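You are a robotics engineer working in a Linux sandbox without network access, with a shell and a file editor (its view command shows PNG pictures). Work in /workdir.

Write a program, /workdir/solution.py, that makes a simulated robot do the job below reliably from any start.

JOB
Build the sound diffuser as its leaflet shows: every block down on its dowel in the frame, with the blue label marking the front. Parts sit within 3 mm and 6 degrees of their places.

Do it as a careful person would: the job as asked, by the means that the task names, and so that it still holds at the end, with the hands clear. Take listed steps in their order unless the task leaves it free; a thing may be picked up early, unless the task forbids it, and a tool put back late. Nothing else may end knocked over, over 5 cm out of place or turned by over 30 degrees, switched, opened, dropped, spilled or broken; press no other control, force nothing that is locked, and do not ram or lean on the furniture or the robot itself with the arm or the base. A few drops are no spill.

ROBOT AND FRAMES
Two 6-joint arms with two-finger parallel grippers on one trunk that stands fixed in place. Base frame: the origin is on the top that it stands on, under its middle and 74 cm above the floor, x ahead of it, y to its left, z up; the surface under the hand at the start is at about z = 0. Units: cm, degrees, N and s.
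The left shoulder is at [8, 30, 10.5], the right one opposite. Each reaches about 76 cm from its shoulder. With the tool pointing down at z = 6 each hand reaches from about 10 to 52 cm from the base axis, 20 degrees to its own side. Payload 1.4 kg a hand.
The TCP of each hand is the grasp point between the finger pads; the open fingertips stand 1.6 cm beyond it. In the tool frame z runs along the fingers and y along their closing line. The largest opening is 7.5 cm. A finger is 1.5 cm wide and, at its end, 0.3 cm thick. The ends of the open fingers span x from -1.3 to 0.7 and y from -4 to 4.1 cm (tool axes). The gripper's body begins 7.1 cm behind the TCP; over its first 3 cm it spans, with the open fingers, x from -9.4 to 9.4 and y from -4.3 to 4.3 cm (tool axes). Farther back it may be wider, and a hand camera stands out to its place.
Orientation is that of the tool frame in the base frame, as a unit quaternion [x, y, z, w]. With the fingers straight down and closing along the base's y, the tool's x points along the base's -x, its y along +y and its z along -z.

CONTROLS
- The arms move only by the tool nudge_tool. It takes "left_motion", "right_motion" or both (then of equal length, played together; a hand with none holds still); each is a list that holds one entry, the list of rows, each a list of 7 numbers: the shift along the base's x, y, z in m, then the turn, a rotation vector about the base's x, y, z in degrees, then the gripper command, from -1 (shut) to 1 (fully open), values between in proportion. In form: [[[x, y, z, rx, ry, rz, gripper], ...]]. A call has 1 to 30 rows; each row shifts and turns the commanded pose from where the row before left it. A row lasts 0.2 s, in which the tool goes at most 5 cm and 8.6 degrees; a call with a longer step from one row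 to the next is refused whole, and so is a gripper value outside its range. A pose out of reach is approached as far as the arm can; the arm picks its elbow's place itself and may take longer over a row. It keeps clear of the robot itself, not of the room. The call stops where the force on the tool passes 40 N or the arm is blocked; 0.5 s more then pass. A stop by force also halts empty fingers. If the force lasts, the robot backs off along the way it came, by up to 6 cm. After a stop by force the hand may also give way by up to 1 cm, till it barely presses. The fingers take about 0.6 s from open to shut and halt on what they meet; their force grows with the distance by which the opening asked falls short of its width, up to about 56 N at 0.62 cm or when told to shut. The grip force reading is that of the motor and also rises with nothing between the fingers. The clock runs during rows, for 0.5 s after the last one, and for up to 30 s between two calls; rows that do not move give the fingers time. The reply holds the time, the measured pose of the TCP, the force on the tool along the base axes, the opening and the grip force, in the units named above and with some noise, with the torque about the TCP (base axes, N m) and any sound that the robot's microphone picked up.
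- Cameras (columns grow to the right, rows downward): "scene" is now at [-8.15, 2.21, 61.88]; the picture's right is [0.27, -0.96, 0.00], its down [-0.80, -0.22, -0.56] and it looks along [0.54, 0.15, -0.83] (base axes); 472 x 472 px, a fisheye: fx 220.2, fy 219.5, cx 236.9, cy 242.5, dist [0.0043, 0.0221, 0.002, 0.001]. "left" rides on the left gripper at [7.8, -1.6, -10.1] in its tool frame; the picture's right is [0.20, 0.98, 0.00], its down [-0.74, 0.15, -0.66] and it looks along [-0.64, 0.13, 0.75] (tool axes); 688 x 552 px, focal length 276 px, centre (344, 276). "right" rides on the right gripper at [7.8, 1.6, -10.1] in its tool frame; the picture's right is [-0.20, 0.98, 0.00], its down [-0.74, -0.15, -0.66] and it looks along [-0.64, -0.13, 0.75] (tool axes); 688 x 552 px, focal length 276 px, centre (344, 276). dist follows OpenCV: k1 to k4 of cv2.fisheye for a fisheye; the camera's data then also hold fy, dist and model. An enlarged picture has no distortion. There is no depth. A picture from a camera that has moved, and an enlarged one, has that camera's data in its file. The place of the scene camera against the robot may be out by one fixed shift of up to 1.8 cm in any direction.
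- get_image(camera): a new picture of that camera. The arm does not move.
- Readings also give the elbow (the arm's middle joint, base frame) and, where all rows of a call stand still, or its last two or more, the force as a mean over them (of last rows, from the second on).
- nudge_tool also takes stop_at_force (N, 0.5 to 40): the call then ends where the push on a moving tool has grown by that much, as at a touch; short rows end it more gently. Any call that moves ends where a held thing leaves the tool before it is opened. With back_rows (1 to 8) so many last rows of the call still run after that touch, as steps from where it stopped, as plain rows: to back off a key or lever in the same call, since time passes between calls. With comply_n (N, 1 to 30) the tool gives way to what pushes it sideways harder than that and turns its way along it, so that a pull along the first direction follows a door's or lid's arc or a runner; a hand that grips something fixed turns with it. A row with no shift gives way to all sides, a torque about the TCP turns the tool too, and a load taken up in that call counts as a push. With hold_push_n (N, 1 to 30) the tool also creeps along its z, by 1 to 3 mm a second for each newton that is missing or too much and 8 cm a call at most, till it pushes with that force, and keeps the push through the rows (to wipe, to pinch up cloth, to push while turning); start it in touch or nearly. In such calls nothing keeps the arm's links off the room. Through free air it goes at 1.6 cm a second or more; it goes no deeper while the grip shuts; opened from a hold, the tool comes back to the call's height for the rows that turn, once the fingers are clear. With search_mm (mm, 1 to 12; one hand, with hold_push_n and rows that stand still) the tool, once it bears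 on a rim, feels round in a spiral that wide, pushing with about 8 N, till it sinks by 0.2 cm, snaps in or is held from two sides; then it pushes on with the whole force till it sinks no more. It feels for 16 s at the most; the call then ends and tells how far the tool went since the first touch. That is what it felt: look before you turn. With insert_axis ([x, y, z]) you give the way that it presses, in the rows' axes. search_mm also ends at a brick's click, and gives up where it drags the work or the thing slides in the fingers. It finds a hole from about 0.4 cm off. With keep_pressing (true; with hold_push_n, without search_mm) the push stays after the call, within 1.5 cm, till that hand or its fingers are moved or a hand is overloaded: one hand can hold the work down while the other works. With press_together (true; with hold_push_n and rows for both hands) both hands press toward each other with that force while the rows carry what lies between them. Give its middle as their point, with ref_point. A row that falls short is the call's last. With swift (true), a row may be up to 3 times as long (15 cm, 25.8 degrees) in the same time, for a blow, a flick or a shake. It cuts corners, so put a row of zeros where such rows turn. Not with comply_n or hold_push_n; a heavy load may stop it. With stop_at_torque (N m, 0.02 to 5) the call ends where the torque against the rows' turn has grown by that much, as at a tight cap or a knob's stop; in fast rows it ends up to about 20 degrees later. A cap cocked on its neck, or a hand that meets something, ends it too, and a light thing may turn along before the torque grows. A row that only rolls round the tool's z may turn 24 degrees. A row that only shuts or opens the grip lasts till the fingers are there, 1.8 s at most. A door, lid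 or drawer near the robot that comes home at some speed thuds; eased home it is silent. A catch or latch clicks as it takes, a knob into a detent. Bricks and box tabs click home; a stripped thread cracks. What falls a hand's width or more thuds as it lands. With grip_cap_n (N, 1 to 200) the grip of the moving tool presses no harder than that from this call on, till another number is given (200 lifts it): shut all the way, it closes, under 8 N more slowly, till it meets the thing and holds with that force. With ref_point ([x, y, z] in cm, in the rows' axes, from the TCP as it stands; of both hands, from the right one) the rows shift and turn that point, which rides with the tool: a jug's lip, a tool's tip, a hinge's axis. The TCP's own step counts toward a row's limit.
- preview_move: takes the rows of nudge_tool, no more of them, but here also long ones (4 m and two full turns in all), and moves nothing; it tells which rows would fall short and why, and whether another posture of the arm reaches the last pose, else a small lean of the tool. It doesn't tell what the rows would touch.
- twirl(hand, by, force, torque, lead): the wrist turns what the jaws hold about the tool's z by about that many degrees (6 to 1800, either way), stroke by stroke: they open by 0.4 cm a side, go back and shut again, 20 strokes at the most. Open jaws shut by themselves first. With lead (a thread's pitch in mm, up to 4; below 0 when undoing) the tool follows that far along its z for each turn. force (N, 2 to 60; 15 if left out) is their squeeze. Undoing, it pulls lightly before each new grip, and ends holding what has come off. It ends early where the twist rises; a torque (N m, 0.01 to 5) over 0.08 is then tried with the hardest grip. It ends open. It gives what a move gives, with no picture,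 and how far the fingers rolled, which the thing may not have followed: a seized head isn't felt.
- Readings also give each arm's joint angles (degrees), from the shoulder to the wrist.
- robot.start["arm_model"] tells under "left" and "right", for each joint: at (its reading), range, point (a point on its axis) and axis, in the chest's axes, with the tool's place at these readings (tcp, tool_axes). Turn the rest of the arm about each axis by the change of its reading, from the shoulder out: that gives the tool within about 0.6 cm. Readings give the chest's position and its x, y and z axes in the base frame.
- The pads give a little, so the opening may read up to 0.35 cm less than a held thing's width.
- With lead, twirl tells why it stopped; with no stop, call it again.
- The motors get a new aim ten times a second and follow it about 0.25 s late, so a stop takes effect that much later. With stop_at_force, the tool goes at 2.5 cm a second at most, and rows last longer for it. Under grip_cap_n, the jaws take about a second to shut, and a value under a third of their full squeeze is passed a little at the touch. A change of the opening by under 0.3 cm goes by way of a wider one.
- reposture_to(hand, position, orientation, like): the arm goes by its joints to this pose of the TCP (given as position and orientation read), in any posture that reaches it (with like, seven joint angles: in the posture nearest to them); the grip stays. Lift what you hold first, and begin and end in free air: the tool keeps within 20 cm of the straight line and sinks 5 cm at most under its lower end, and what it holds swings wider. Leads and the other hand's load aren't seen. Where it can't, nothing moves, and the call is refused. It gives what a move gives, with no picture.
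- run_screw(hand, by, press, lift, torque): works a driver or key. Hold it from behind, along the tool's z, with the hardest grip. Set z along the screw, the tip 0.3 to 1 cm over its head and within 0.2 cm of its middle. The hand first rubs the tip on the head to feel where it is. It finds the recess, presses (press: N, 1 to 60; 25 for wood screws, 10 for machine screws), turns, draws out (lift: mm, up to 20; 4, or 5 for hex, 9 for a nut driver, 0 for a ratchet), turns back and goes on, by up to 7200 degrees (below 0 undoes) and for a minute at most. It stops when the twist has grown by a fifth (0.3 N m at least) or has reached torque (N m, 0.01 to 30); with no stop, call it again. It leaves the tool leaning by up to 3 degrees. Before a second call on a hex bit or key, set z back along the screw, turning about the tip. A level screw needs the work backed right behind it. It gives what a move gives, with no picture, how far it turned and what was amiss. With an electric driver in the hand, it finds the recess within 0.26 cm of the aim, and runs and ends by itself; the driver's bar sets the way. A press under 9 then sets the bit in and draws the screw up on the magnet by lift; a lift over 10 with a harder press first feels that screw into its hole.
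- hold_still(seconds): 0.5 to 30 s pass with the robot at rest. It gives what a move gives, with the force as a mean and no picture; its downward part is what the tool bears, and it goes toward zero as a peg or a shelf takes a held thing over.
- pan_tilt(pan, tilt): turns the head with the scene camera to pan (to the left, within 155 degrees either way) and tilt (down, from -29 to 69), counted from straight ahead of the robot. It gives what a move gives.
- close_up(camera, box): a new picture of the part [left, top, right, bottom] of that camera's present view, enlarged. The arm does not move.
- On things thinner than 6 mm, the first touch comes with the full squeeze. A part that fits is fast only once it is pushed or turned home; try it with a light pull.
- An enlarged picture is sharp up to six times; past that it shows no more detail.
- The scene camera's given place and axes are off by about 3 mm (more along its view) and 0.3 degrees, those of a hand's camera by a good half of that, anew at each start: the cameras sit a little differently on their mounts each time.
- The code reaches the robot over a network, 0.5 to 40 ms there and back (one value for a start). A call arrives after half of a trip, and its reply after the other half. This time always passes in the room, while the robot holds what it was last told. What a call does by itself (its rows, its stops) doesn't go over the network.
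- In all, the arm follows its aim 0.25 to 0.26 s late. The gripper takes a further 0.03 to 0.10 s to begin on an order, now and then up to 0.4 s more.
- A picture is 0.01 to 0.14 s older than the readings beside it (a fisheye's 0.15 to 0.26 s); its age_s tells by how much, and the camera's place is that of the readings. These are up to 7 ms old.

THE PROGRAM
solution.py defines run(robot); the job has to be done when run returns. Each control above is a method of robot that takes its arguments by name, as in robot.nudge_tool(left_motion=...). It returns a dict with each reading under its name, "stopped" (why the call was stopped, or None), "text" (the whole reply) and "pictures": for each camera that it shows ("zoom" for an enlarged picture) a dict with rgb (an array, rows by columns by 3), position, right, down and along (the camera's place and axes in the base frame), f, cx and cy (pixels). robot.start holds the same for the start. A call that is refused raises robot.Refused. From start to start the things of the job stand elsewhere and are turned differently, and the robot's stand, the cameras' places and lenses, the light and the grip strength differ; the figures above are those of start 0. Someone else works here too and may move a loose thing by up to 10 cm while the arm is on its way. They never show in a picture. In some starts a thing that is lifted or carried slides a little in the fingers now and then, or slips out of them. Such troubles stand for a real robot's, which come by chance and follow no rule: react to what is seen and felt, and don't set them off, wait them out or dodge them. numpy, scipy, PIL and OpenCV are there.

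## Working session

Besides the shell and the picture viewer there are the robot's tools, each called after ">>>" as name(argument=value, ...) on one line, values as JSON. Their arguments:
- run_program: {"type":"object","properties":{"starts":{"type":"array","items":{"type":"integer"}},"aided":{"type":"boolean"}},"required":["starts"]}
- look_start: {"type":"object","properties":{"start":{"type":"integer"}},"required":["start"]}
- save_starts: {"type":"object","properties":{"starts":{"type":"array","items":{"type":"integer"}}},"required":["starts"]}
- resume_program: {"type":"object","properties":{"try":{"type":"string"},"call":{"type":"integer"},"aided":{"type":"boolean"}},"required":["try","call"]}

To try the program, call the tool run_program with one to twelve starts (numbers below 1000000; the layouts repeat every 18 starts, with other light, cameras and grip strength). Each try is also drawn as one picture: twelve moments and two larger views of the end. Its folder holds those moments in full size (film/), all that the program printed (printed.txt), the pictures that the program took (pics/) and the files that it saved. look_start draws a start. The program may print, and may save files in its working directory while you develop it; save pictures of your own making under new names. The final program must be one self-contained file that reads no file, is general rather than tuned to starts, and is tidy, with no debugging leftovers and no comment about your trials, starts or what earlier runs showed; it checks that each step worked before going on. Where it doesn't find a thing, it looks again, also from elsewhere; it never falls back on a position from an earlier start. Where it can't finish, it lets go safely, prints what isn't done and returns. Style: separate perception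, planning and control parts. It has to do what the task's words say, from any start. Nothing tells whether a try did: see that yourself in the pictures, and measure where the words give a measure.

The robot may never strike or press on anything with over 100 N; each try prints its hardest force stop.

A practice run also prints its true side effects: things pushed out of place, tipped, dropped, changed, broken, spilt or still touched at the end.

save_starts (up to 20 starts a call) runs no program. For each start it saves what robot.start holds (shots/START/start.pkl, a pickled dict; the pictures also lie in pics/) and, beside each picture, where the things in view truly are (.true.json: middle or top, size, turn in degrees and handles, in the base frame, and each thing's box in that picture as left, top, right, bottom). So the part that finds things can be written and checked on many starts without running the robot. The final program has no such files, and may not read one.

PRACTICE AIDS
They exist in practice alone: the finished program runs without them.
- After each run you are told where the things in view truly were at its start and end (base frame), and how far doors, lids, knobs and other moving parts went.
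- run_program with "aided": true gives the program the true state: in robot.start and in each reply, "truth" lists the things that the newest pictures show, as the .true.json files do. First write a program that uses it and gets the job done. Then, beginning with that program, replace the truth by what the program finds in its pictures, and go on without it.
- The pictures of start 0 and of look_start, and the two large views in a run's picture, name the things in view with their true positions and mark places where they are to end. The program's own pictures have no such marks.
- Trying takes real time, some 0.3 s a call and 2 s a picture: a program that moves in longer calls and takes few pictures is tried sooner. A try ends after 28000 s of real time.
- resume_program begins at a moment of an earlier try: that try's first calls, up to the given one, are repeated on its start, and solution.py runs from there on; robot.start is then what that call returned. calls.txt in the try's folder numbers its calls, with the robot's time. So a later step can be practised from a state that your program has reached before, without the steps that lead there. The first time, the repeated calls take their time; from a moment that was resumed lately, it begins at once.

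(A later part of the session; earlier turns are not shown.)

```bash
cd /workdir; cat src/e_*.py
```

```text
# ======================================================================================
# Planning
# ======================================================================================

PAD = np.array([0.05, 0.0, 0.8])    # middle of the part of the pads that holds a block
DEPTHS = (1.5, 1.0, 0.65)           # how far below the block's top that point may grip
TILTS = range(-15, 50, 5)
OPENINGS = (6.0, 5.0)               # of the fingers on their way to a block
RELEASE_OPENING = 4.7
APPROACH = 4.5                      # height of the hand above its grasp when it takes aim
RISE = 2.6                          # the part of that way which is straight down
HOVER = 1.6                         # height of a carried block above its neighbours when it takes aim
SIDESTEP, SLACK = 0.16, 0.04        # how far it shuns an edge, with and without room on the other side
PUSH_LENGTHS = (2.5, 5.0)
ELBOW_ROOM = 20.0                   # within this distance one block may hinder the gripping of another
MIN_MARGIN = 3.0                    # to the ends of the joints' ranges
EASY = 9.0                          # the highest cost of a move into the frame for which no detour is sought
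MAST = Box(flat_pose(-1, 0, 32), np.array([4.5, 4.5, 32.0]))
SIDES = np.array([[0.0, 1, 0], [-1, 0, 0], [0, -1, 0], [1, 0, 0]])


def grasp_pose(box, closing, tilt, depth, start=np.zeros(3)):
    """The tool's pose, in the box's axes, that grips it across one of its axes, above the start point."""
    up = box.pose[2, :3]
    up = unit(up - closing * (up @ closing))
    rotation = np.c_[np.cross(closing, up), closing, up] @ turn([0, -tilt, 0]) @ TOOL_DOWN
    point = start + up * (np.min((box.half - start * np.sign(up)) / (np.abs(up) + 1e-6)) - depth)
    return pose(rotation, point - rotation @ PAD)


def upright_grasp(kind, closing, tilt, depth):
    return grasp_pose(block_box(kind, np.eye(4)), closing, tilt, depth)


def as_gripped(where):
    """A block's pose in the tool's axes after the shutting fingers have squared and centred it."""
    across = where[:3, np.abs(where[1, :3]).argmax()]
    return moved(where, [0, -where[1, 3], 0], np.degrees(np.cross(across * np.sign(across[1]), [0, 1, 0])))


def edges_around(world, cell):
    """The heights of the edges that a block passes on its way down into a cell, the highest first.

    With each comes the offset from the cell's middle at which the block best keeps clear of the edges there.
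    """
    towards = {DOWEL_TOP: []}
    for other, box in world.seated.items():
        step = np.subtract(other, cell)
        if np.abs(step).max() == 1:
            towards.setdefault(round(box.pose[2, 3] + box.half[2], 2), []).append(step / np.abs(step).sum() ** 2)
    edges, low, high = [], np.full(2, -SIDESTEP), np.full(2, SIDESTEP)
    for height in sorted(towards, reverse=True):
        steps = np.array(towards[height] + [[0, 0]])
        edges.append((height, np.clip(-2 * SIDESTEP * (steps.max(axis=0) + steps.min(axis=0)), low, high)))
        low, high = np.where(steps.min(axis=0) == -1, -SLACK, low), np.where(steps.max(axis=0) == 1, SLACK, high)
    return edges


def hover_rise(world, cell):
    """How far above its seat a block is held while the hand takes aim."""
    return edges_around(world, cell)[0][0] + HOVER - FLOOR


@dataclass
class Move:
    """One block taken up and put down by one hand; into a cell, or else onto the table."""
    arm: ArmModel
    block: Block
    grasp: np.ndarray               # the tool in the block's axes
    opening: float
    cost: float
    target: np.ndarray = None       # the block's pose at the end
    cell: tuple = None


@dataclass
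class Push:
    """A block that can't be gripped where it is, slid along by the shut fingers."""
    arm: ArmModel
    block: Block
    start: np.ndarray               # poses of the tool
    end: np.ndarray
    target: np.ndarray              # the block's pose at the end
    cost: float


def cheapest(moves):
    return min((move for move in moves if move), key=lambda move: move.cost, default=None)


class Space:
    """Tells how well an arm, with what it holds, keeps clear of a set of things."""

    def __init__(self, world, arm, boxes):
        self.arm, self.room = arm, world.room
        self.boxes = boxes + [world.leaflet.box, MAST]
        self.centres = np.array([box.pose[:3, 3] for box in self.boxes])
        self.rotations = np.array([box.pose[:3, :3] for box in self.boxes])
        self.halves = np.array([box.half for box in self.boxes])

    def to_boxes(self, points, chosen=slice(None)):
        beyond = np.abs((points - self.centres[chosen, None]) @ self.rotations[chosen]) - self.halves[chosen, None]
        return np.sqrt((np.maximum(beyond, 0) ** 2).sum(axis=2)) + np.minimum(beyond.max(axis=2), 0)

    def gap(self, spheres):
        """The least distance of the spheres from the things, the walls and the clutter; 4 at the most."""
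        points, radii = spheres[:, :3], spheres[:, 3]
        middle = points.mean(axis=0)
        near = self.to_boxes(middle[None])[:, 0] < np.max(np.linalg.norm(points - middle, axis=1) + radii) + 4
        distances = np.vstack([self.to_boxes(points, near), *self.room.distances(points)])
        return min(4.0, float(np.min(distances - radii)))

    def box_gap(self, box):
        points = box.surface()
        return self.gap(np.c_[points, np.zeros(len(points))])

    def in_sight(self, eye, points, grow=0.0):
        """Which of the points no thing hides from an eye."""
        start, halves = (eye - self.centres[:, None]) @ self.rotations, self.halves[:, None] + grow
        rays = (points - eye) @ self.rotations + 1e-12
        a, b = (-halves - start) / rays, (halves - start) / rays
        enter, leave = np.minimum(a, b).max(axis=2), np.maximum(a, b).min(axis=2)
        return ~((enter < leave) & (enter < 1) & (leave > 0)).any(axis=0)

    def clarity(self, tool, points):
        """How well (0 to 1) the hand's camera sees what is at each of the points: best from near and from above."""
        eye, (x, y, z) = self.arm.eye(tool), apply(inverse(tool @ self.arm.mount), points).T
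        seen = (np.abs(x) < z) & (y > -0.85 * z) & (y < -0.25 * z) & (z < 40)
        seen[seen] = self.in_sight(eye, points[seen], grow=0.8)
        distances = np.linalg.norm(points - eye, axis=1)
        return seen * np.minimum(22 / distances, 1) * np.clip(1.5 * (eye[2] - points[:, 2]) / distances, 0.2, 1)

    def can_aim(self, tool, block):
        """Whether the hand's camera, on its way down to a pose, sees most of a block's upper part."""
        points = block.box.surface()
        return self.in_sight(self.arm.eye(raised(tool, RISE)), points[points[:, 2] > block.middle[2]]).mean() > 0.55

    def clearance(self, tool, opening, load=None):
        joints = self.arm.joints(tool)
        if joints is None:
            return -9.0
        hand = self.arm.spheres(tool, opening)
        _, _, end, motor, _ = self.arm.skeleton(joints)
        spheres = np.vstack([hand, [[*motor, 5.0], [*end, 5.5]]])
        gaps = [self.gap(spheres), 3 * np.min(spheres[:, 2] - spheres[:, 3]), 3 * self.arm.own_gap(joints, hand)]
        if load is not None:
            box = Box(tool @ load.pose, load.half)
            gaps += [self.box_gap(box) - 0.3, box.corners()[:, 2].min(), box.gap([self.arm.pedestal()])]
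        return float(min(gaps))

    def strain(self, tool, opening, rise=RISE):
        """The cost of working at a pose and straight above it; None if that can't be done."""
        margin = self.arm.margin(raised(tool, rise))
        if margin >= MIN_MARGIN:
            margin = min(margin, self.arm.margin(raised(tool, -0.5)))
        if margin < MIN_MARGIN:
            return None
        gap = self.clearance(tool, opening)
        if gap >= 0:
            gap = min(gap, self.clearance(raised(tool, rise), opening))
        if gap < 0:
            return None
        hidden = 1 - self.in_sight(self.arm.eye(tool), apply(tool, PAD) + [0, 0, 1] + CORNER_SIGNS * [1.4, 1.4, 0.7])
        return 8 / margin + 0.6 / (gap + 0.15) + 2.5 * hidden.mean()

    def lifted(self, tool, height):
        """A pose above this one, leaning outward and shifted as little as the arm's reach allows."""
        offset = (tool[:3, 3] - self.arm.base) * [1, 1, 0]
        out = unit(offset)
        shift = out * np.interp(length(offset), [12, 20, 40], [0.15, 0, -0.05])
        for lean in range(0, 65, 3):
            above = moved(raised(tool, max(0, height - tool[2, 3])), lean * shift, lean * np.cross(out, [0, 0, 1]))
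            if self.arm.margin(above) >= MIN_MARGIN:
                return above
        return tool

    def path(self, start, goal, opening, load=None):
        """Poses that lead from start to goal, no higher than it takes to keep clear; None if none do."""
        ends = np.array([start[:3, 3], goal[:3, 3]])
        at_ends = np.array([self.clearance(tool, opening, load) for tool in (start, goal)])
        best, best_slack = None, -0.8
        for height in (14, 17, 20, 23, 27, 32, 11, 0) if load is None else (0, 8, 11, 14, 17, 20, 23, 27, 32):
            stops = [self.arm.joints(t) for t in (start, self.lifted(start, height), self.lifted(goal, height), goal)]
            if min(self.arm.kinematics.margin(stop) for stop in stops[2:]) < -2 or stops[0] is None:
                continue
            poses = [self.arm.tool(joints) for a, b in zip(stops, stops[1:])
                     for joints in np.linspace(a, b, int(np.abs(b - a).max() / 2) + 2)[1:]]
            slack = np.inf
            for tool in poses:
                wanted = min(1.5, *(at_ends - 0.2 + 0.1 * np.linalg.norm((ends - tool[:3, 3])[:, :2], axis=1)))
                slack = min(slack, self.clearance(tool, opening, load) - wanted)
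                if slack < best_slack:
                    break
            if slack >= 0:
                return poses
            if slack > best_slack:
                best, best_slack = poses, slack
        return best


class Planner:
    """Chooses which hand takes which block to where, and how it grips."""

    def __init__(self, world, arms, setbacks=()):
        self.world, self.arms = world, arms
        self.setbacks = list(setbacks)      # (arm, tool pose) where a step went wrong

    def space(self, arm, without=None):
        others = [box for other in self.arms if other is not arm for box in other.boxes(other.parked)]
        return Space(self.world, arm, self.world.boxes(without) + others)

    def without(self, block):
        """A planner for the table as it is once this block has been taken up."""
        world = replace(self.world)
        world.remove(block)
        return Planner(world, self.arms, self.setbacks)

    def cost(self, space, tool, opening, rise=RISE):
        strain = space.strain(tool, opening, rise)
        if strain is None:
            return None
        return strain + sum(3.0 for arm, other in self.setbacks if arm is space.arm and alike(tool, other, 2, 20))

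    def next_step(self, kind):
        """What to do next for the blocks of one kind, after clearing the frame of strays; None if nothing helps."""
        strays = [block for block in self.world.loose if self.world.on_frame(block)]
        blocks = strays or [block for block in self.world.loose if block.kind == kind]
        fittings = {arm: self.fittings(arm, kind) for arm in self.arms if not strays}
        move = cheapest(move for block in blocks if block.upright for move in self.direct_moves(block, fittings))
        if move and move.cost < EASY:
            return move
        worth = move.cost - 2 if move else np.inf
        step = next(filter(None, (self.relay(block, fittings, worth) for block in blocks)), None)
        if move or (step and step.cost < 7) or not blocks:
            return step or move
        awkward = [block for block in blocks if not self.is_handy(block)]
        hindrances = [other for block in awkward for other in self.hindrances(block)]
        step = self.move_aside(hindrances, blocks, ELBOW_ROOM) or step
        if not step or step.cost > 15:
            step = cheapest([step] + [self.push(block) for block in awkward])
        return (step or self.move_aside(self.world.loose, blocks, ELBOW_ROOM)
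                or self.move_aside(self.world.seated_blocks(), blocks, 2 * PITCH))

    def is_handy(self, block):
        return block.upright and any(move.cost < 5 for arm in self.arms for move in self.picks(arm, block))

    def hindrances(self, block):
        """The neighbours without any one of which a block would be handy."""
        return [other for other in self.world.loose if other is not block
                and length(other.middle - block.middle) < ELBOW_ROOM and self.without(other).is_handy(block)]

    # ---- from the table into the frame ----

    def pick(self, space, block, grasp, depth):
        """The start of a move, with the better opening of the fingers; None if this grasp can't be made."""
        for opening in OPENINGS:
            cost = self.cost(space, block.pose @ grasp, opening)
            if cost is not None and space.can_aim(block.pose @ grasp, block):
                return Move(space.arm, block, grasp, opening, cost + 0.5 * (OPENINGS[0] - opening) + DEPTHS[0] - depth)
        return None

    def fitting_cost(self, space, tool, cell):
        return self.cost(space, tool, RELEASE_OPENING, hover_rise(self.world, cell))

    def fittings(self, arm, kind):
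        """For each tilt and depth of the grip, the best way (cost, cell, tool pose) to put a block into the frame."""
        space, best = self.space(arm), {}
        for cell, tilt, side in itertools.product(self.world.open_cells(kind), TILTS, SIDES):
            for depth in DEPTHS[::-1]:
                tool = self.world.frame @ seat(cell, kind) @ upright_grasp(kind, side, tilt, depth)
                cost = self.fitting_cost(space, tool, cell)
                if cost is None:
                    break
                cost += ((tilt - 10) / 20) ** 2
                if cost < best.get((tilt, depth), [np.inf])[0]:
                    best[tilt, depth] = (cost, cell, tool)
        return best

    def direct_moves(self, block, fittings):
        for arm, ways in fittings.items():
            space, least = self.space(arm, block), np.inf
            for (tilt, depth), (cost, cell, tool) in sorted(ways.items(), key=lambda way: way[1][0]):
                for side in SIDES if cost + 1 < least else ():
                    move = self.pick(space, block, upright_grasp(block.kind, side, tilt, depth), depth)
                    if move:
                        least = min(least, move.cost + cost)
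                        yield replace(move, cost=move.cost + cost, target=tool @ inverse(move.grasp), cell=cell)

    # ---- onto a better place on the table ----

    def picks(self, arm, block):
        """All sorts of ways to take a block, however it lies; the best first."""
        space, moves = self.space(arm, block), []
        for side in (side for side in SIDES if abs(block.pose[2, :3] @ side) < 0.75):
            if abs(block.pose[2, 2]) < 0.9:
                offset, extra = np.array([0, 0, max(0.5, HEIGHTS[block.kind] / 2 - 1.4)]), 0.0
            else:
                offset, extra = np.cross(side, [0, 0, 1.1]), 1.5
            for tilt, depth, part in itertools.product(range(-48, 57, 8), DEPTHS[::2], (0, 1, -1)):
                move = self.pick(space, block, grasp_pose(block.box, side, tilt, depth, part * offset), depth)
                moves += [replace(move, cost=move.cost + extra * abs(part))] if move else []
        return sorted(moves, key=lambda move: move.cost)

    def free_spots(self, arm, near):
        """Places on the table in easy reach with room around them, the roomiest and nearest first."""
        points = np.c_[GRID[::4, ::4].reshape(-1, 2), np.ones(GRID[::4, ::4, 0].size)]
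        points = points[(points[:, 0] > 8) & (np.abs(np.linalg.norm(points - arm.base, axis=1) - 31) < 14)]
        room = np.vstack([self.space(arm).to_boxes(points), *self.world.room.distances(points)]).min(axis=0)
        spots = []
        for index in np.argsort(0.1 * np.linalg.norm(points - near, axis=1) - np.minimum(room, 8)):
            if room[index] > 4.2 and len(spots) < 10 and all(length(points[index, :2] - s) > 5.5 for s in spots):
                spots.append(points[index, :2])
        return spots

    def set_downs(self, picks, upright, spots):
        """Moves that stand a block up, or else lay it on its side: the best for each spot and direction."""
        if not picks:
            return []
        arm, box, rests = picks[0].arm, picks[0].block.box, []
        for pick in picks:
            closing = pick.grasp[:3, 1]
            for angle in (0, 8, -8, 15, -15) if upright else (90, -90, 75, -75, 105, -105):
                rotation = turn(angle * closing)
                rest = pose(rotation, [0, 0, np.abs(rotation[2]) @ box.half])
                hand = arm.spheres(rest @ pick.grasp, OPENINGS[0])
                if np.min(hand[:, 2] - hand[:, 3]) > 0.1:
                    tilt = 180 - lean_of(rest @ pick.grasp)
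                    rests.append((pick.cost + abs(wrap(angle, 90)) / 5 + (tilt / 45) ** 2, pick, rest))
        space, moves = self.space(arm), {}
        for cost, pick, rest in sorted(rests, key=lambda r: r[0])[:14]:
            axis = rest[:3, 0 if upright else 2]
            for (number, spot), yaw in itertools.product(enumerate(spots), range(0, 360, 30)):
                if (number, yaw) not in moves:
                    target = flat_pose(*spot, 0, yaw - np.degrees(np.arctan2(axis[1], axis[0]))) @ rest
                    more = self.cost(space, target @ pick.grasp, OPENINGS[0])
                    if more is not None and space.box_gap(Box(target, box.half)) > 1.2:
                        moves[number, yaw] = replace(pick, cost=cost + more + 0.15 * number, target=target)
        return sorted(moves.values(), key=lambda move: move.cost)

    def table_moves(self, block, upright, near=None, spot_count=10):
        """Moves that take a block to another place on the table, the best first."""
        after, moves = self.without(block), []
        near = (block.middle + self.world.frame[:3, 3]) / 2 if near is None else near
        for arm, belief in itertools.product(self.arms, [block] if block.ends_known else [block, block.reversed()]):
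            moves += after.set_downs(after.picks(arm, belief), upright, after.free_spots(arm, near)[:spot_count])
        return sorted(moves, key=lambda move: move.cost)

    def put_away(self, arm, block, tool, source):
        """The move that frees a hand of the block that it holds, best at the place where it was taken from."""
        picks = [Move(arm, block, inverse(block.pose) @ tool, OPENINGS[0], 0.0)]
        for upright, spots in itertools.product((True, False), ([source[:2]], self.free_spots(arm, source))):
            moves = self.set_downs(picks, upright, spots)
            if moves and (moves[0].cost < 5 or len(spots) > 1):
                return moves[0]
        return None

    def onward_cost(self, block, fittings, limit):
        """The cost of a block's move into the frame, even if it stands a little off; exact only below the limit."""
        move = cheapest(self.direct_moves(block, fittings))
        if not move or move.cost >= limit:
            return np.inf
        out = unit((block.middle - move.arm.base) * [1, 1, 0])
        others = [cheapest(self.direct_moves(replace(block, pose=moved(block.pose, way * out)), fittings))
                  for way in (1.2, -1.2)]
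        return max(other.cost if other else np.inf for other in [move] + others)

    def relay(self, block, fittings, worth):
        """A move after which the block goes into the frame at a lower cost than worth, or is nearer to standing."""
        if not block.upright or not fittings:
            return cheapest(self.table_moves(block, True)) or self.turn_over(block)
        after, best = self.without(block), None
        for near in (None, self.world.bases.mean(axis=0) + [18, 0, 0]):
            for move in self.table_moves(block, True, near)[::2]:
                onward = after.onward_cost(Block(block.kind, move.target).settled(), fittings, worth)
                if onward < worth:
                    best, worth = move, onward
                    if worth < EASY - 1:
                        return best
        return best

    def turn_over(self, block):
        """A move that lays a block on its side so that it can then be stood up."""
        after, lying = self.without(block), self.table_moves(block, False)
        handy = [move for move in lying if move.target[:2, 2] @ unit(move.arm.base - move.target[:3, 3])[:2] > 0.3]
        onward = (move for move in handy[:12] if after.table_moves(Block(block.kind, move.target), True, spot_count=4))
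        return next(onward, lying[0] if lying and not block.on_table else None)

    def push(self, block):
        """A push that brings a block to where it has more room and is in better reach."""
        pushes, box = [], block.box
        height = 1.0 if block.on_table else block.middle[2]
        for arm, direction, way in itertools.product(self.arms, range(0, 360, 20), PUSH_LENGTHS):
            space, along = self.space(arm, block), turn([0, 0, direction])[:, 0]
            gaps = [space.box_gap(Box(moved(box.pose, part * way * along), box.half)) for part in (0, 0.5, 1)]
            off_reach = [abs(length(block.middle + part * way * along - arm.base) - 30) for part in (0, 1)]
            gain = off_reach[0] - off_reach[1] + min(gaps[2], 2) - min(gaps[0], 2)
            if min(gaps[1:]) < min(gaps[0] - 0.2, 0.5) or gain < 0.2:
                continue
            tip = np.r_[block.middle[:2], height] - (np.max((block.middle - box.corners()) @ along) + 1.1) * along
            heading = arm.heading_to(tip)
            for swivel, tilt, lean in itertools.product(range(-90, 91, 45), (-35, -20, 0, 20), (5, 25)):
                rotation = (turn(lean * np.cross(along, [0, 0, 1])) @ tool_pose(tip, heading, tilt)[:3, :3]
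                            @ turn([0, 0, swivel]))
                start = pose(rotation, tip - rotation @ FINGER_TIP)
                hand = arm.spheres(start, 0.0)
                to_block = box.distance(hand[:, :3])
                if to_block.min() < 0.5 or hand[to_block.argmin(), 2] > height + 2:
                    continue
                end = moved(start, (way + to_block.min()) * along)
                costs = [self.cost(space, tool, 0.0) for tool in (start, end)]
                if None not in costs and space.can_aim(start, block):
                    cost = 9 - gain + sum(costs) / 2
                    pushes.append(Push(arm, block, start, end, moved(block.pose, way * along), cost))
        return cheapest(pushes)

    def move_aside(self, others, blocks, reach):
        """A move that takes one of the others, the nearer the better, out of this reach of the blocks."""
        def distance(other):
            return min(length(block.middle - other.middle) for block in blocks)

        near = [other for other in others if other not in blocks and distance(other) < reach]
        for other in sorted(near, key=distance):
            for move in self.table_moves(other, True):
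                if distance(Block(other.kind, move.target)) > reach:
                    return move
        return None

    # ---- where to look from ----

    def frame_viewpoints(self, arm):
        """A few unlike poses from which the hand's camera sees the frame."""
        space, centre, poses = self.space(arm), self.world.frame[:3, 3], []
        heading, top = arm.heading_to(centre), max(box.corners()[:, 2].max() for box in self.world.assembly())
        places = [centre + turn([0, 0, heading]) @ [-back, 0, max(height, top + 5)]
                  for back in range(0, 32, 4) for height in (13, 16)]
        for swivel, tilts in ((0, (20, 30, 40)), (50, (10, 20, 30)), (-50, (10, 20, 30)), (0, (0, 5, 10))):
            options = (tool_pose(place, heading + swivel, tilt) for place in places for tilt in tilts)
            poses += itertools.islice((tool for tool in options if arm.margin(tool) > 6
                                       and space.clearance(tool, OPENINGS[0]) > 3), 1)
        return poses

    def viewpoints(self, points, weights, random):
        """Arms and poses from which to look at the points; each shows most of what those before it have left."""
        options = []
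        for arm in self.arms:
            space = Space(self.world, arm, self.world.boxes() + [other.pedestal() for other in self.arms])
            for heading, reach, height, tilt, lean, swivel in random.uniform([-95, 12, 13, -40, -25, -115],
                                                                             [95, 52, 28, 50, 25, 115], (2500, 6)):
                tool = tool_pose(arm.base + turn([0, 0, heading]) @ [reach, 0, height], heading, tilt)
                tool = tool @ pose(turn([lean, 0, 0]) @ turn([0, 0, swivel]))
                if arm.margin(tool) > 5:
                    options.append((space, tool, space.clarity(tool, points)))
        clarities = np.array([clarity for _, _, clarity in options])
        while np.max(clarities @ weights) > 0.5:
            best = np.argmax(clarities @ weights)
            space, tool, clarity = options[best]
            clarities[best] = 0
            if space.clearance(tool, OPENINGS[0]) > 2.5:
                weights = weights * (1 - 0.9 * clarity)
                yield space.arm, tool
```

```bash
cd /workdir; cat src/f_*.py src/g_*.py
```

```text
# ======================================================================================
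# Control
# ======================================================================================

class Setback(Exception):
    """A step did not work out; the table has to be looked at anew."""


class Head:
    """The scene camera. It sees sharply only through enlarged pictures, which are stitched together."""

    def __init__(self, robot):
        self.robot, self.lens = robot, robot.start["pictures"]["scene"]
        self.pose, self.correction, self.gain = camera_pose(self.lens), np.eye(4), None

    def face(self, pan, tilt=55.0):
        self.robot.pan_tilt(pan=float(pan), tilt=tilt)
        self.robot.hold_still(seconds=0.5)
        self.correction = np.eye(4)

    def enlarge(self, low, high):
        lens = self.lens
        window = np.array(list(itertools.product(*np.linspace(low, high, 5).T)))
        matrix = np.array([[lens["f"], 0, lens["cx"]], [0, lens.get("fy", lens["f"]), lens["cy"]], [0, 0, 1]])
        pixels = cv2.fisheye.distortPoints(window[None], matrix, np.array(lens["dist"]))[0]
        pixels = np.clip(pixels, 0, lens["rgb"].shape[1::-1])
        box = [int(v) for v in np.r_[np.floor(pixels.min(axis=0)), np.ceil(pixels.max(axis=0))]]
        return self.robot.close_up(camera="scene", box=box)["pictures"]["zoom"]

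    def look(self, points=None, tile=0.62):
        """A view that holds these points, or else all of the table before the robot."""
        low, high = np.array([-1.23, -0.61]), np.array([1.23, 0.61])
        if points is not None:
            local = apply(inverse(self.pose), points)
            flat = np.clip(local[:, :2] / local[:, 2:], -1.3, 1.3)
            low, high = flat.min(axis=0) - 0.02, flat.max(axis=0) + 0.02
        counts = np.ceil((high - low) / tile).astype(int)
        size = (high - low) / counts
        picture = stitch([self.enlarge(low + size * index - 0.01, low + size * index + size + 0.01)
                          for index in np.ndindex(*counts)])
        if points is None:
            self.gain = colour_gain(picture["rgb"])
        self.pose = self.correction @ camera_pose(picture)
        return View(picture, self.pose, self.gain)

    def level(self, view, frame):
        """Corrects the camera's place so that the frame lies flat on the table; returns the frame's pose."""
        level = flat_pose(*frame[:2, 3], 0, yaw_of(frame))
        self.correction = level @ inverse(frame) @ self.correction
        self.pose = view.pose = level @ inverse(frame) @ view.pose
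        return level



class Arm:
    """Moves one arm and reads its camera. Poses are true ones, as far as the arm's model knows."""
    ROW = np.array([2.6, 6.5])      # the longest shift and turn of one row
    MAX_ROWS = 30

    def __init__(self, robot, model):
        self.robot, self.model, self.hand = robot, model, model.hand
        self.picture = robot.start["pictures"][self.hand]
        self.gain = colour_gain(self.picture["rgb"])
        self.note(robot.start)
        self.command, self.grip = self.reading, FULL_OPENING

    def note(self, reply):
        self.reading, self.opening = self.model.read(reply), reply[self.hand + "_opening"]
        self.force = np.array(reply.get(self.hand + "_mean force", reply[self.hand + "_wrist_force"]))
        self.joints = np.array(reply[self.hand + "_joint angles"])[Kinematics.JOINTS]

    @property
    def tool(self):
        return self.model.true_pose(self.reading)

    def play(self, commands, **options):
        """Runs one row for each commanded pose. Returns why the robot stopped, or None."""
        for first in range(0, len(commands), self.MAX_ROWS):
            poses = [self.command] + commands[first:first + self.MAX_ROWS]
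            rows = [np.r_[difference(b, a) / [100, 100, 100, 1, 1, 1], 2 * self.grip / FULL_OPENING - 1].tolist()
                    for a, b in zip(poses, poses[1:])]
            reply = self.robot.nudge_tool(**{self.hand + "_motion": [rows]}, **options)
            self.note(reply)
            stopped = reply["stopped"] or next((text for key, text in reply.items() if "out of reach" in key), None)
            self.command = self.reading if stopped else poses[-1]
            if stopped:
                return stopped
        return None

    def glide(self, commands, pace=1.0, rest=2, **options):
        """Goes smoothly through commanded poses, then rests for some rows."""
        poses = [self.command] + list(commands)
        steps = np.array([difference(b, a) for a, b in zip(poses, poses[1:])])
        marks = np.r_[0, np.cumsum((np.linalg.norm(steps.reshape(-1, 2, 3), axis=2) / self.ROW).max(axis=1) + 1e-6)]
        count = int(marks[-1] / pace) + (4 if marks[-1] > pace else 1)
        speed = np.minimum(1, (np.minimum(np.arange(count), np.arange(count)[::-1]) + 1) / 3)
        rows = []
        for place in np.interp(marks[-1] * np.cumsum(speed) / speed.sum(), marks, np.arange(len(marks))):
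            index = min(int(place), len(steps) - 1)
            rows.append(moved(poses[index], *np.split((place - index) * steps[index], 2)))
        return self.play(rows + [poses[-1]] * rest, **options)

    def follow(self, tools, pace=1.0, rest=2, **options):
        stopped = self.glide([self.model.reading_for(tool) for tool in tools], pace, rest, **options)
        if stopped:
            raise Setback(f"the {self.hand} arm was stopped on its way")

    def shift(self, shift, spin=(0, 0, 0), pace=0.3, rest=2):
        """Moves the commanded pose on from where it is."""
        return self.glide([moved(self.command, shift, spin)], pace, rest)

    def slacken(self):
        """Brings the command to where the arm is, within the joints' ranges, so that it presses on nothing."""
        kinematics = self.model.kinematics
        inward = difference(kinematics.forward(np.clip(self.joints, *(kinematics.range + [2, -2]).T)),
                            kinematics.forward(self.joints))
        self.glide([moved(self.reading, inward[:3], inward[3:])], rest=0)

    def settle_at(self, tool, tolerance=0.15):
        """Makes up for the distance by which the soft joints rest off their command."""
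        for _ in range(3):
            error = difference(tool, self.tool)
            if length(error[:3]) < tolerance and length(error[3:]) < 1.0:
                return
            self.shift(np.clip(0.8 * error[:3], -0.6, 0.6), np.clip(0.6 * error[3:], -2, 2))

    def set_fingers(self, opening, rows=3):
        self.grip = opening
        self.play([self.command] * rows)

    def look(self, point=None, zoom=2.0):
        """A view from the hand, enlarged around a point if one is given, with the gripper masked out."""
        if point is None:
            picture = self.robot.get_image(camera=self.hand)["pictures"][self.hand]
        else:
            whole = View(self.picture, self.model.camera(self.reading), self.gain)
            half = whole.size / zoom / 2
            middle = np.clip(whole.project(point), half, whole.size - half)
            box = [int(v) for v in np.r_[middle - half, middle + half]]
            picture = self.robot.close_up(camera=self.hand, box=box)["pictures"]["zoom"]
        self.reading = camera_pose(picture) @ inverse(self.model.mount)
        view = View(picture, self.model.camera(self.reading), self.gain)
        tool = self.tool
        for corners in (finger_corners(self.opening, -1), finger_corners(self.opening, 1), GRIPPER_BODY.corners()):
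            view.paint(view.usable, apply(tool, corners), 0, grow=round(view.f / 70))
        return view


class Hand(Arm):
    """What one arm does with blocks, guided by its camera."""
    AIM_ERROR = np.array([0.5, 0.5, 0.3, 0.7, 0.7, 3])      # of a block as the head has placed it
    CONTACT_FORCE = 5.5
    MAX_LEAN = 5.0      # a block that leans more than this is lifted out before it is straightened
    # Offsets for feeling around: a row for each descent into a cell, in it one for each landing on an edge.
    PROBES = 0.14 * np.array([[[0, 0], [0, 0], [1, 1], [-1, -1]], [[0, 0], [-1, 1], [1, -1], [0, 0]], 2 * SIDES[:, :2]])

    def __init__(self, robot, model, planner):
        super().__init__(robot, model)
        self.planner, self.world = planner, planner.world
        self.load = None        # the block between the fingers, in the tool's axes
        self.source = None      # where that block was taken from
        self.sightings = 0      # how often it has been measured as it now sits
        self.frame = None       # the frame as this hand's camera last saw it

    @property
    def held(self):
        return replace(self.load, pose=self.tool @ self.load.pose)

    def check_grip(self):
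        if self.load and abs(self.opening - WIDTH) > 0.5:
            self.load = None
            raise Setback("the block is not between the fingers")

    def way_to(self, goal):
        opening = max(self.opening, self.grip)
        return self.planner.space(self.model).path(self.tool, goal, opening, self.load and self.load.box)

    def travel(self, goal, rest=2):
        path = self.way_to(goal)
        if path is None:
            raise Setback(f"the {self.hand} arm has no free way")
        try:
            self.follow(path + [goal], rest=rest)
        finally:
            self.check_grip()

    @property
    def is_parked(self):
        return np.abs(self.joints - self.model.parked).max() < 5

    def park(self):
        if not self.is_parked:
            self.travel(self.model.tool(self.model.parked), rest=1)
            if not alike(self.command, self.reading, 1.5, 4):
                self.command = self.reading

    def rise(self, height):
        """Stops pressing, and goes straight up by this much or as far as the joints allow."""
        self.slacken()
        while height > 0 and self.model.margin(raised(self.tool, height)) < 1:
            height -= 0.5
        if height > 0:
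            self.shift([0, 0, height])

    def withdraw(self):
        """Rises from where a step went wrong, till the hand and its block are above the things close by."""
        if self.is_parked:
            return
        if not self.load:
            self.set_fingers(min(max(self.opening + 1, RELEASE_OPENING), FULL_OPENING))
        lowest = min(apply(self.tool, FINGER_TIP)[2], *(self.held.box.corners()[:, 2] if self.load else [np.inf]))
        tops = [box.corners()[:, 2].max() for box in self.world.boxes() if box.distance(self.tool[:3, 3]) < 9]
        self.rise(max(tops + [0]) + 1.5 - lowest)

    def calibrate(self):
        """Learns the arm's errors from views of the frame. Returns how many of them showed it."""
        self.grip, count = OPENINGS[0], 0
        for tool in self.planner.frame_viewpoints(self.model):
            self.travel(tool)
            view = self.look()
            spread = np.array([1, 1, 0.6, 2.5, 2.5, 2.5]) * (0.6 if count else 1)
            fit = fit_pose(view, frame_shape(self.world.seated), self.world.frame, spread, self.world.loose_boxes(),
                           pivot=pose(position=view.eye))
            dev('cal', self.hand, round(fit.support, 2), difference(self.world.frame @ inverse(fit.pose) @ view.pose, view.pose))  # DEV
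            if fit.support > 0.6:
                self.model.learn(self.reading, self.world.frame @ inverse(fit.pose) @ view.pose)
                count += 1
        return count

    # ---- taking, putting down and pushing ----

    def aim_at(self, block, tool, opening):
        """Goes above a pose by a block, and returns the block as the hand's camera sees it."""
        self.grip = opening
        self.travel(self.planner.space(self.model).lifted(tool, tool[2, 3] + APPROACH))
        view, others = self.look(block.middle, 1.5), self.world.boxes(block)
        seen, quality = judge_block(view, block, self.AIM_ERROR if block.on_table else 1.3 * ANYHOW, others)
        dev('aim', round(quality, 2), difference(seen.pose, block.pose))  # DEV
        if quality < 0.5:
            self.world.remove(block)
            raise Setback("the block is not where it was")
        checked = check_ends(view, seen, others)
        if not alike(checked.pose, block.pose, 1.5, 12):
            self.world.remove(block)
            self.world.loose.append(checked.settled() if block.on_table else checked)
            raise Setback("the block lies otherwise than it seemed")
        return checked

    def reach_down(self, tool):
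        self.follow([raised(tool, RISE)], pace=0.5, rest=0)
        self.follow([tool], pace=0.2, stop_at_force=18)
        self.settle_at(tool)

    def take(self, move):
        block = self.aim_at(move.block, move.block.pose @ move.grasp, move.opening)
        self.reach_down(block.pose @ move.grasp)
        seen, quality = judge_block(self.look(block.middle), block, 0.4 * self.AIM_ERROR, self.world.boxes(move.block))
        dev('at', round(quality, 2), difference(seen.pose, block.pose), difference(seen.pose @ move.grasp, self.tool))  # DEV
        if quality > 0.55:
            block = seen
            self.settle_at(block.pose @ move.grasp)
        self.set_fingers(0.0)
        self.world.remove(move.block)
        self.source, self.sightings = move.block.middle, 0
        self.load = replace(block, pose=as_gripped(inverse(self.tool) @ block.pose))
        dev('closed', self.opening)  # DEV
        self.check_grip()
        self.shift([0, 0, RISE + 0.4], pace=0.3, rest=0)
        self.check_grip()

    def sink(self, depth, step=0.28):
        """Goes down by this much, unless the hand meets something and then rests on it. Returns whether it did."""
        count = max(1, round(depth / step))
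        free, lag = np.clip(self.force[2], 0, 4), self.reading[2, 3] - self.command[2, 3]
        for _ in range(count):
            stopped = self.shift([0, 0, -depth / count], pace=0.15, rest=0)
            self.check_grip()
            dev('    sink', self.force, difference(self.command, self.reading)[:3])  # DEV
            if stopped or self.force[2] > free + self.CONTACT_FORCE:
                self.shift([0, 0, max(0, self.reading[2, 3] - self.command[2, 3] - lag)], rest=1)
                return True
        return False

    def release(self, opening, rise=RISE):
        self.set_fingers(opening)
        self.load = None
        self.shift([0, 0, rise + 0.4], pace=0.3, rest=0)

    def put_down(self, target):
        """Sets the held block on the table."""
        self.travel(raised(target @ inverse(self.load.pose), RISE))
        self.watch_load(self.look(self.held.middle), self.world.boxes(), in_the_open=True)
        self.follow([raised(target @ inverse(self.load.pose), 1.0)], pace=0.2)
        if not self.sink(2.5):
            raise Setback("the block did not meet the table")
        self.world.loose.append(replace(self.load, pose=target).settled())
        self.release(OPENINGS[0])

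    def push(self, push):
        seen = self.aim_at(push.block, push.start, 0.0)
        start, end = (moved(tool, seen.middle - push.block.middle) for tool in (push.start, push.end))
        self.reach_down(start)
        self.world.remove(push.block)
        self.world.loose.append(replace(seen, pose=push.target))
        self.follow([end], pace=0.15, rest=0, stop_at_force=18)
        back = moved(end, 0.25 * (start - end)[:3, 3])
        self.follow([back, raised(back, RISE)], pace=0.3, rest=0)

    # ---- into the frame ----

    def watch_load(self, view, others, in_the_open):
        """Refines where the block is between the fingers, and notes a slide. Returns whether it was made out."""
        fit, slid = find_held_block(view, self.held, self.tool @ flat_pose(*PAD), others, in_the_open)
        dev('  held', round(fit.support, 2), difference(inverse(self.tool) @ fit.pose, self.load.pose), 'SLID' * bool(slid))  # DEV
        if fit.support < 0.4:
            return False
        self.sightings = 1 if slid else self.sightings + 1
        change = difference(inverse(self.tool) @ fit.pose, self.load.pose) / min(self.sightings, 4)
        self.load = replace(self.load, pose=moved(self.load.pose, change[:3], change[3:]))
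        return True

    def watch_cell(self, cell, from_above=False):
        """Measures the held block and the frame; from above the cell, it searches widely for both."""
        place = apply(self.frame, [*cell_centre(cell), self.foot(cell)[2, 3]])
        view = self.look((place + self.held.middle) / 2, 1.8)
        if not self.watch_load(view, replace(self.world, frame=self.frame).boxes(), from_above) and from_above:
            raise Setback("the held block can't be made out")
        spread = np.array([0.15, 0.15, 0.1, 0.3, 0.3, 0.4]) * (2.5 if from_above else 1)
        fit = fit_pose(self.look() if from_above else view, frame_shape(self.world.seated), self.frame, spread,
                       self.world.loose_boxes() + [self.held.box], pose(position=place), from_above)
        dev('  frame', round(fit.support, 2), fit.count, difference(fit.pose, self.frame))  # DEV
        if fit.support > 0.4:
            self.frame = fit.pose
        elif from_above:
            raise Setback("the frame is not where it was")
        dev('  FOOT', difference(self.foot(cell), np.eye(4)), self.force)  # DEV

    def foot(self, cell):
        """Pose of the held block's underside over the middle of a cell, in the frame's axes."""
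        foot = inverse(self.frame @ flat_pose(*cell_centre(cell))) @ self.held.pose
        return foot @ flat_pose(0, 0, -HEIGHTS[self.load.kind] / 2, -90 * round(yaw_of(foot) / 90))

    def steer(self, cell, offset, height):
        """Brings the block's underside to a place over the cell, always from above, since the joints have friction.

        Returns whether it met nothing on the way.
        """
        foot = self.frame @ flat_pose(*cell_centre(cell)) @ self.foot(cell)
        error = difference(self.frame @ flat_pose(*(cell_centre(cell) + offset), height), foot)
        spin = error[3:] if length(error[3:]) > 0.9 else np.zeros(3)
        lever = self.tool[:3, 3] - foot[:3, 3]
        goal = moved(self.command, error[:3] + turn(spin) @ lever - lever, spin)
        detour = [raised(self.command, error[2] + 0.4), raised(goal, 0.7)] if error[2] > -0.25 else []
        stopped = self.glide(detour + [goal], pace=0.15)
        self.check_grip()
        return not stopped and self.force[2] < self.CONTACT_FORCE + 1 and length(self.force) < 18

    def line_up(self, cell, offset, height, tolerance, steps):
        """Steers the block's underside, look by look, to just above an edge. Returns whether that went smoothly."""
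        for left in range(steps)[::-1]:
            above = self.foot(cell)[2, 3] - height
            if not self.steer(cell, offset, height + (0.55 * above if left and above > 1.1 else 0.3)):
                return False
            self.watch_cell(cell)
            foot = self.foot(cell)
            if lean_of(foot) > self.MAX_LEAN:
                return False
            if foot[2, 3] < height + 0.6 and length(foot[:2, 3] - offset) < tolerance:
                break
        return True

    def lower_into(self, cell, probes):
        """Takes the block down past one edge after the other, and feels around whenever it lands on one.

        Returns whether it came down on the frame's floor.
        """
        heights, offsets = (np.array(part) for part in zip(*edges_around(self.world, cell)))
        stops, first = np.r_[heights[1:] + 0.9, FLOOR - 1.2], 0
        for probe in probes:
            for edge in range(first, len(heights)):
                offset, care = offsets[edge] + probe * (edge == first), (0.17, 2) if edge > first else (0.08, 5)
                lined_up = self.line_up(cell, offset, heights[edge], *care)
                if not lined_up or self.sink(self.foot(cell)[2, 3] - stops[edge]):
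                    break
            self.watch_cell(cell)
            foot = self.foot(cell)
            if foot[2, 3] < FLOOR + 0.5:
                return True
            if lean_of(foot) > self.MAX_LEAN:
                return False
            first = np.abs(heights - 0.4 - foot[2, 3]).argmin()
            dev(' STUCK at', heights[first], offset)  # DEV
            self.rise(heights[first] + 0.9 - foot[2, 3])
            self.watch_cell(cell)
        return False

    def insert(self, move):
        """Sets the held block on the dowel of its cell."""
        cell, self.frame = move.cell, self.world.frame
        hover = hover_rise(self.world, cell)
        self.travel(raised(move.target @ inverse(self.load.pose), hover))
        for probes in self.PROBES:
            self.check_grip()
            self.watch_cell(cell, from_above=True)
            tool = move.target @ inverse(self.load.pose)
            if not alike(tool, move.target @ move.grasp, 0.5, 4):
                if self.planner.fitting_cost(self.planner.space(self.model), tool, cell) is None:
                    raise Setback("the block has slid too far in the fingers")
            if self.lower_into(cell, probes):
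                self.release(RELEASE_OPENING)
                self.world.fill(cell)
                return
            dev(' AGAIN')  # DEV
            self.rise(FLOOR + hover - self.foot(cell)[2, 3])
        raise Setback("the block does not go down onto its dowel")
```

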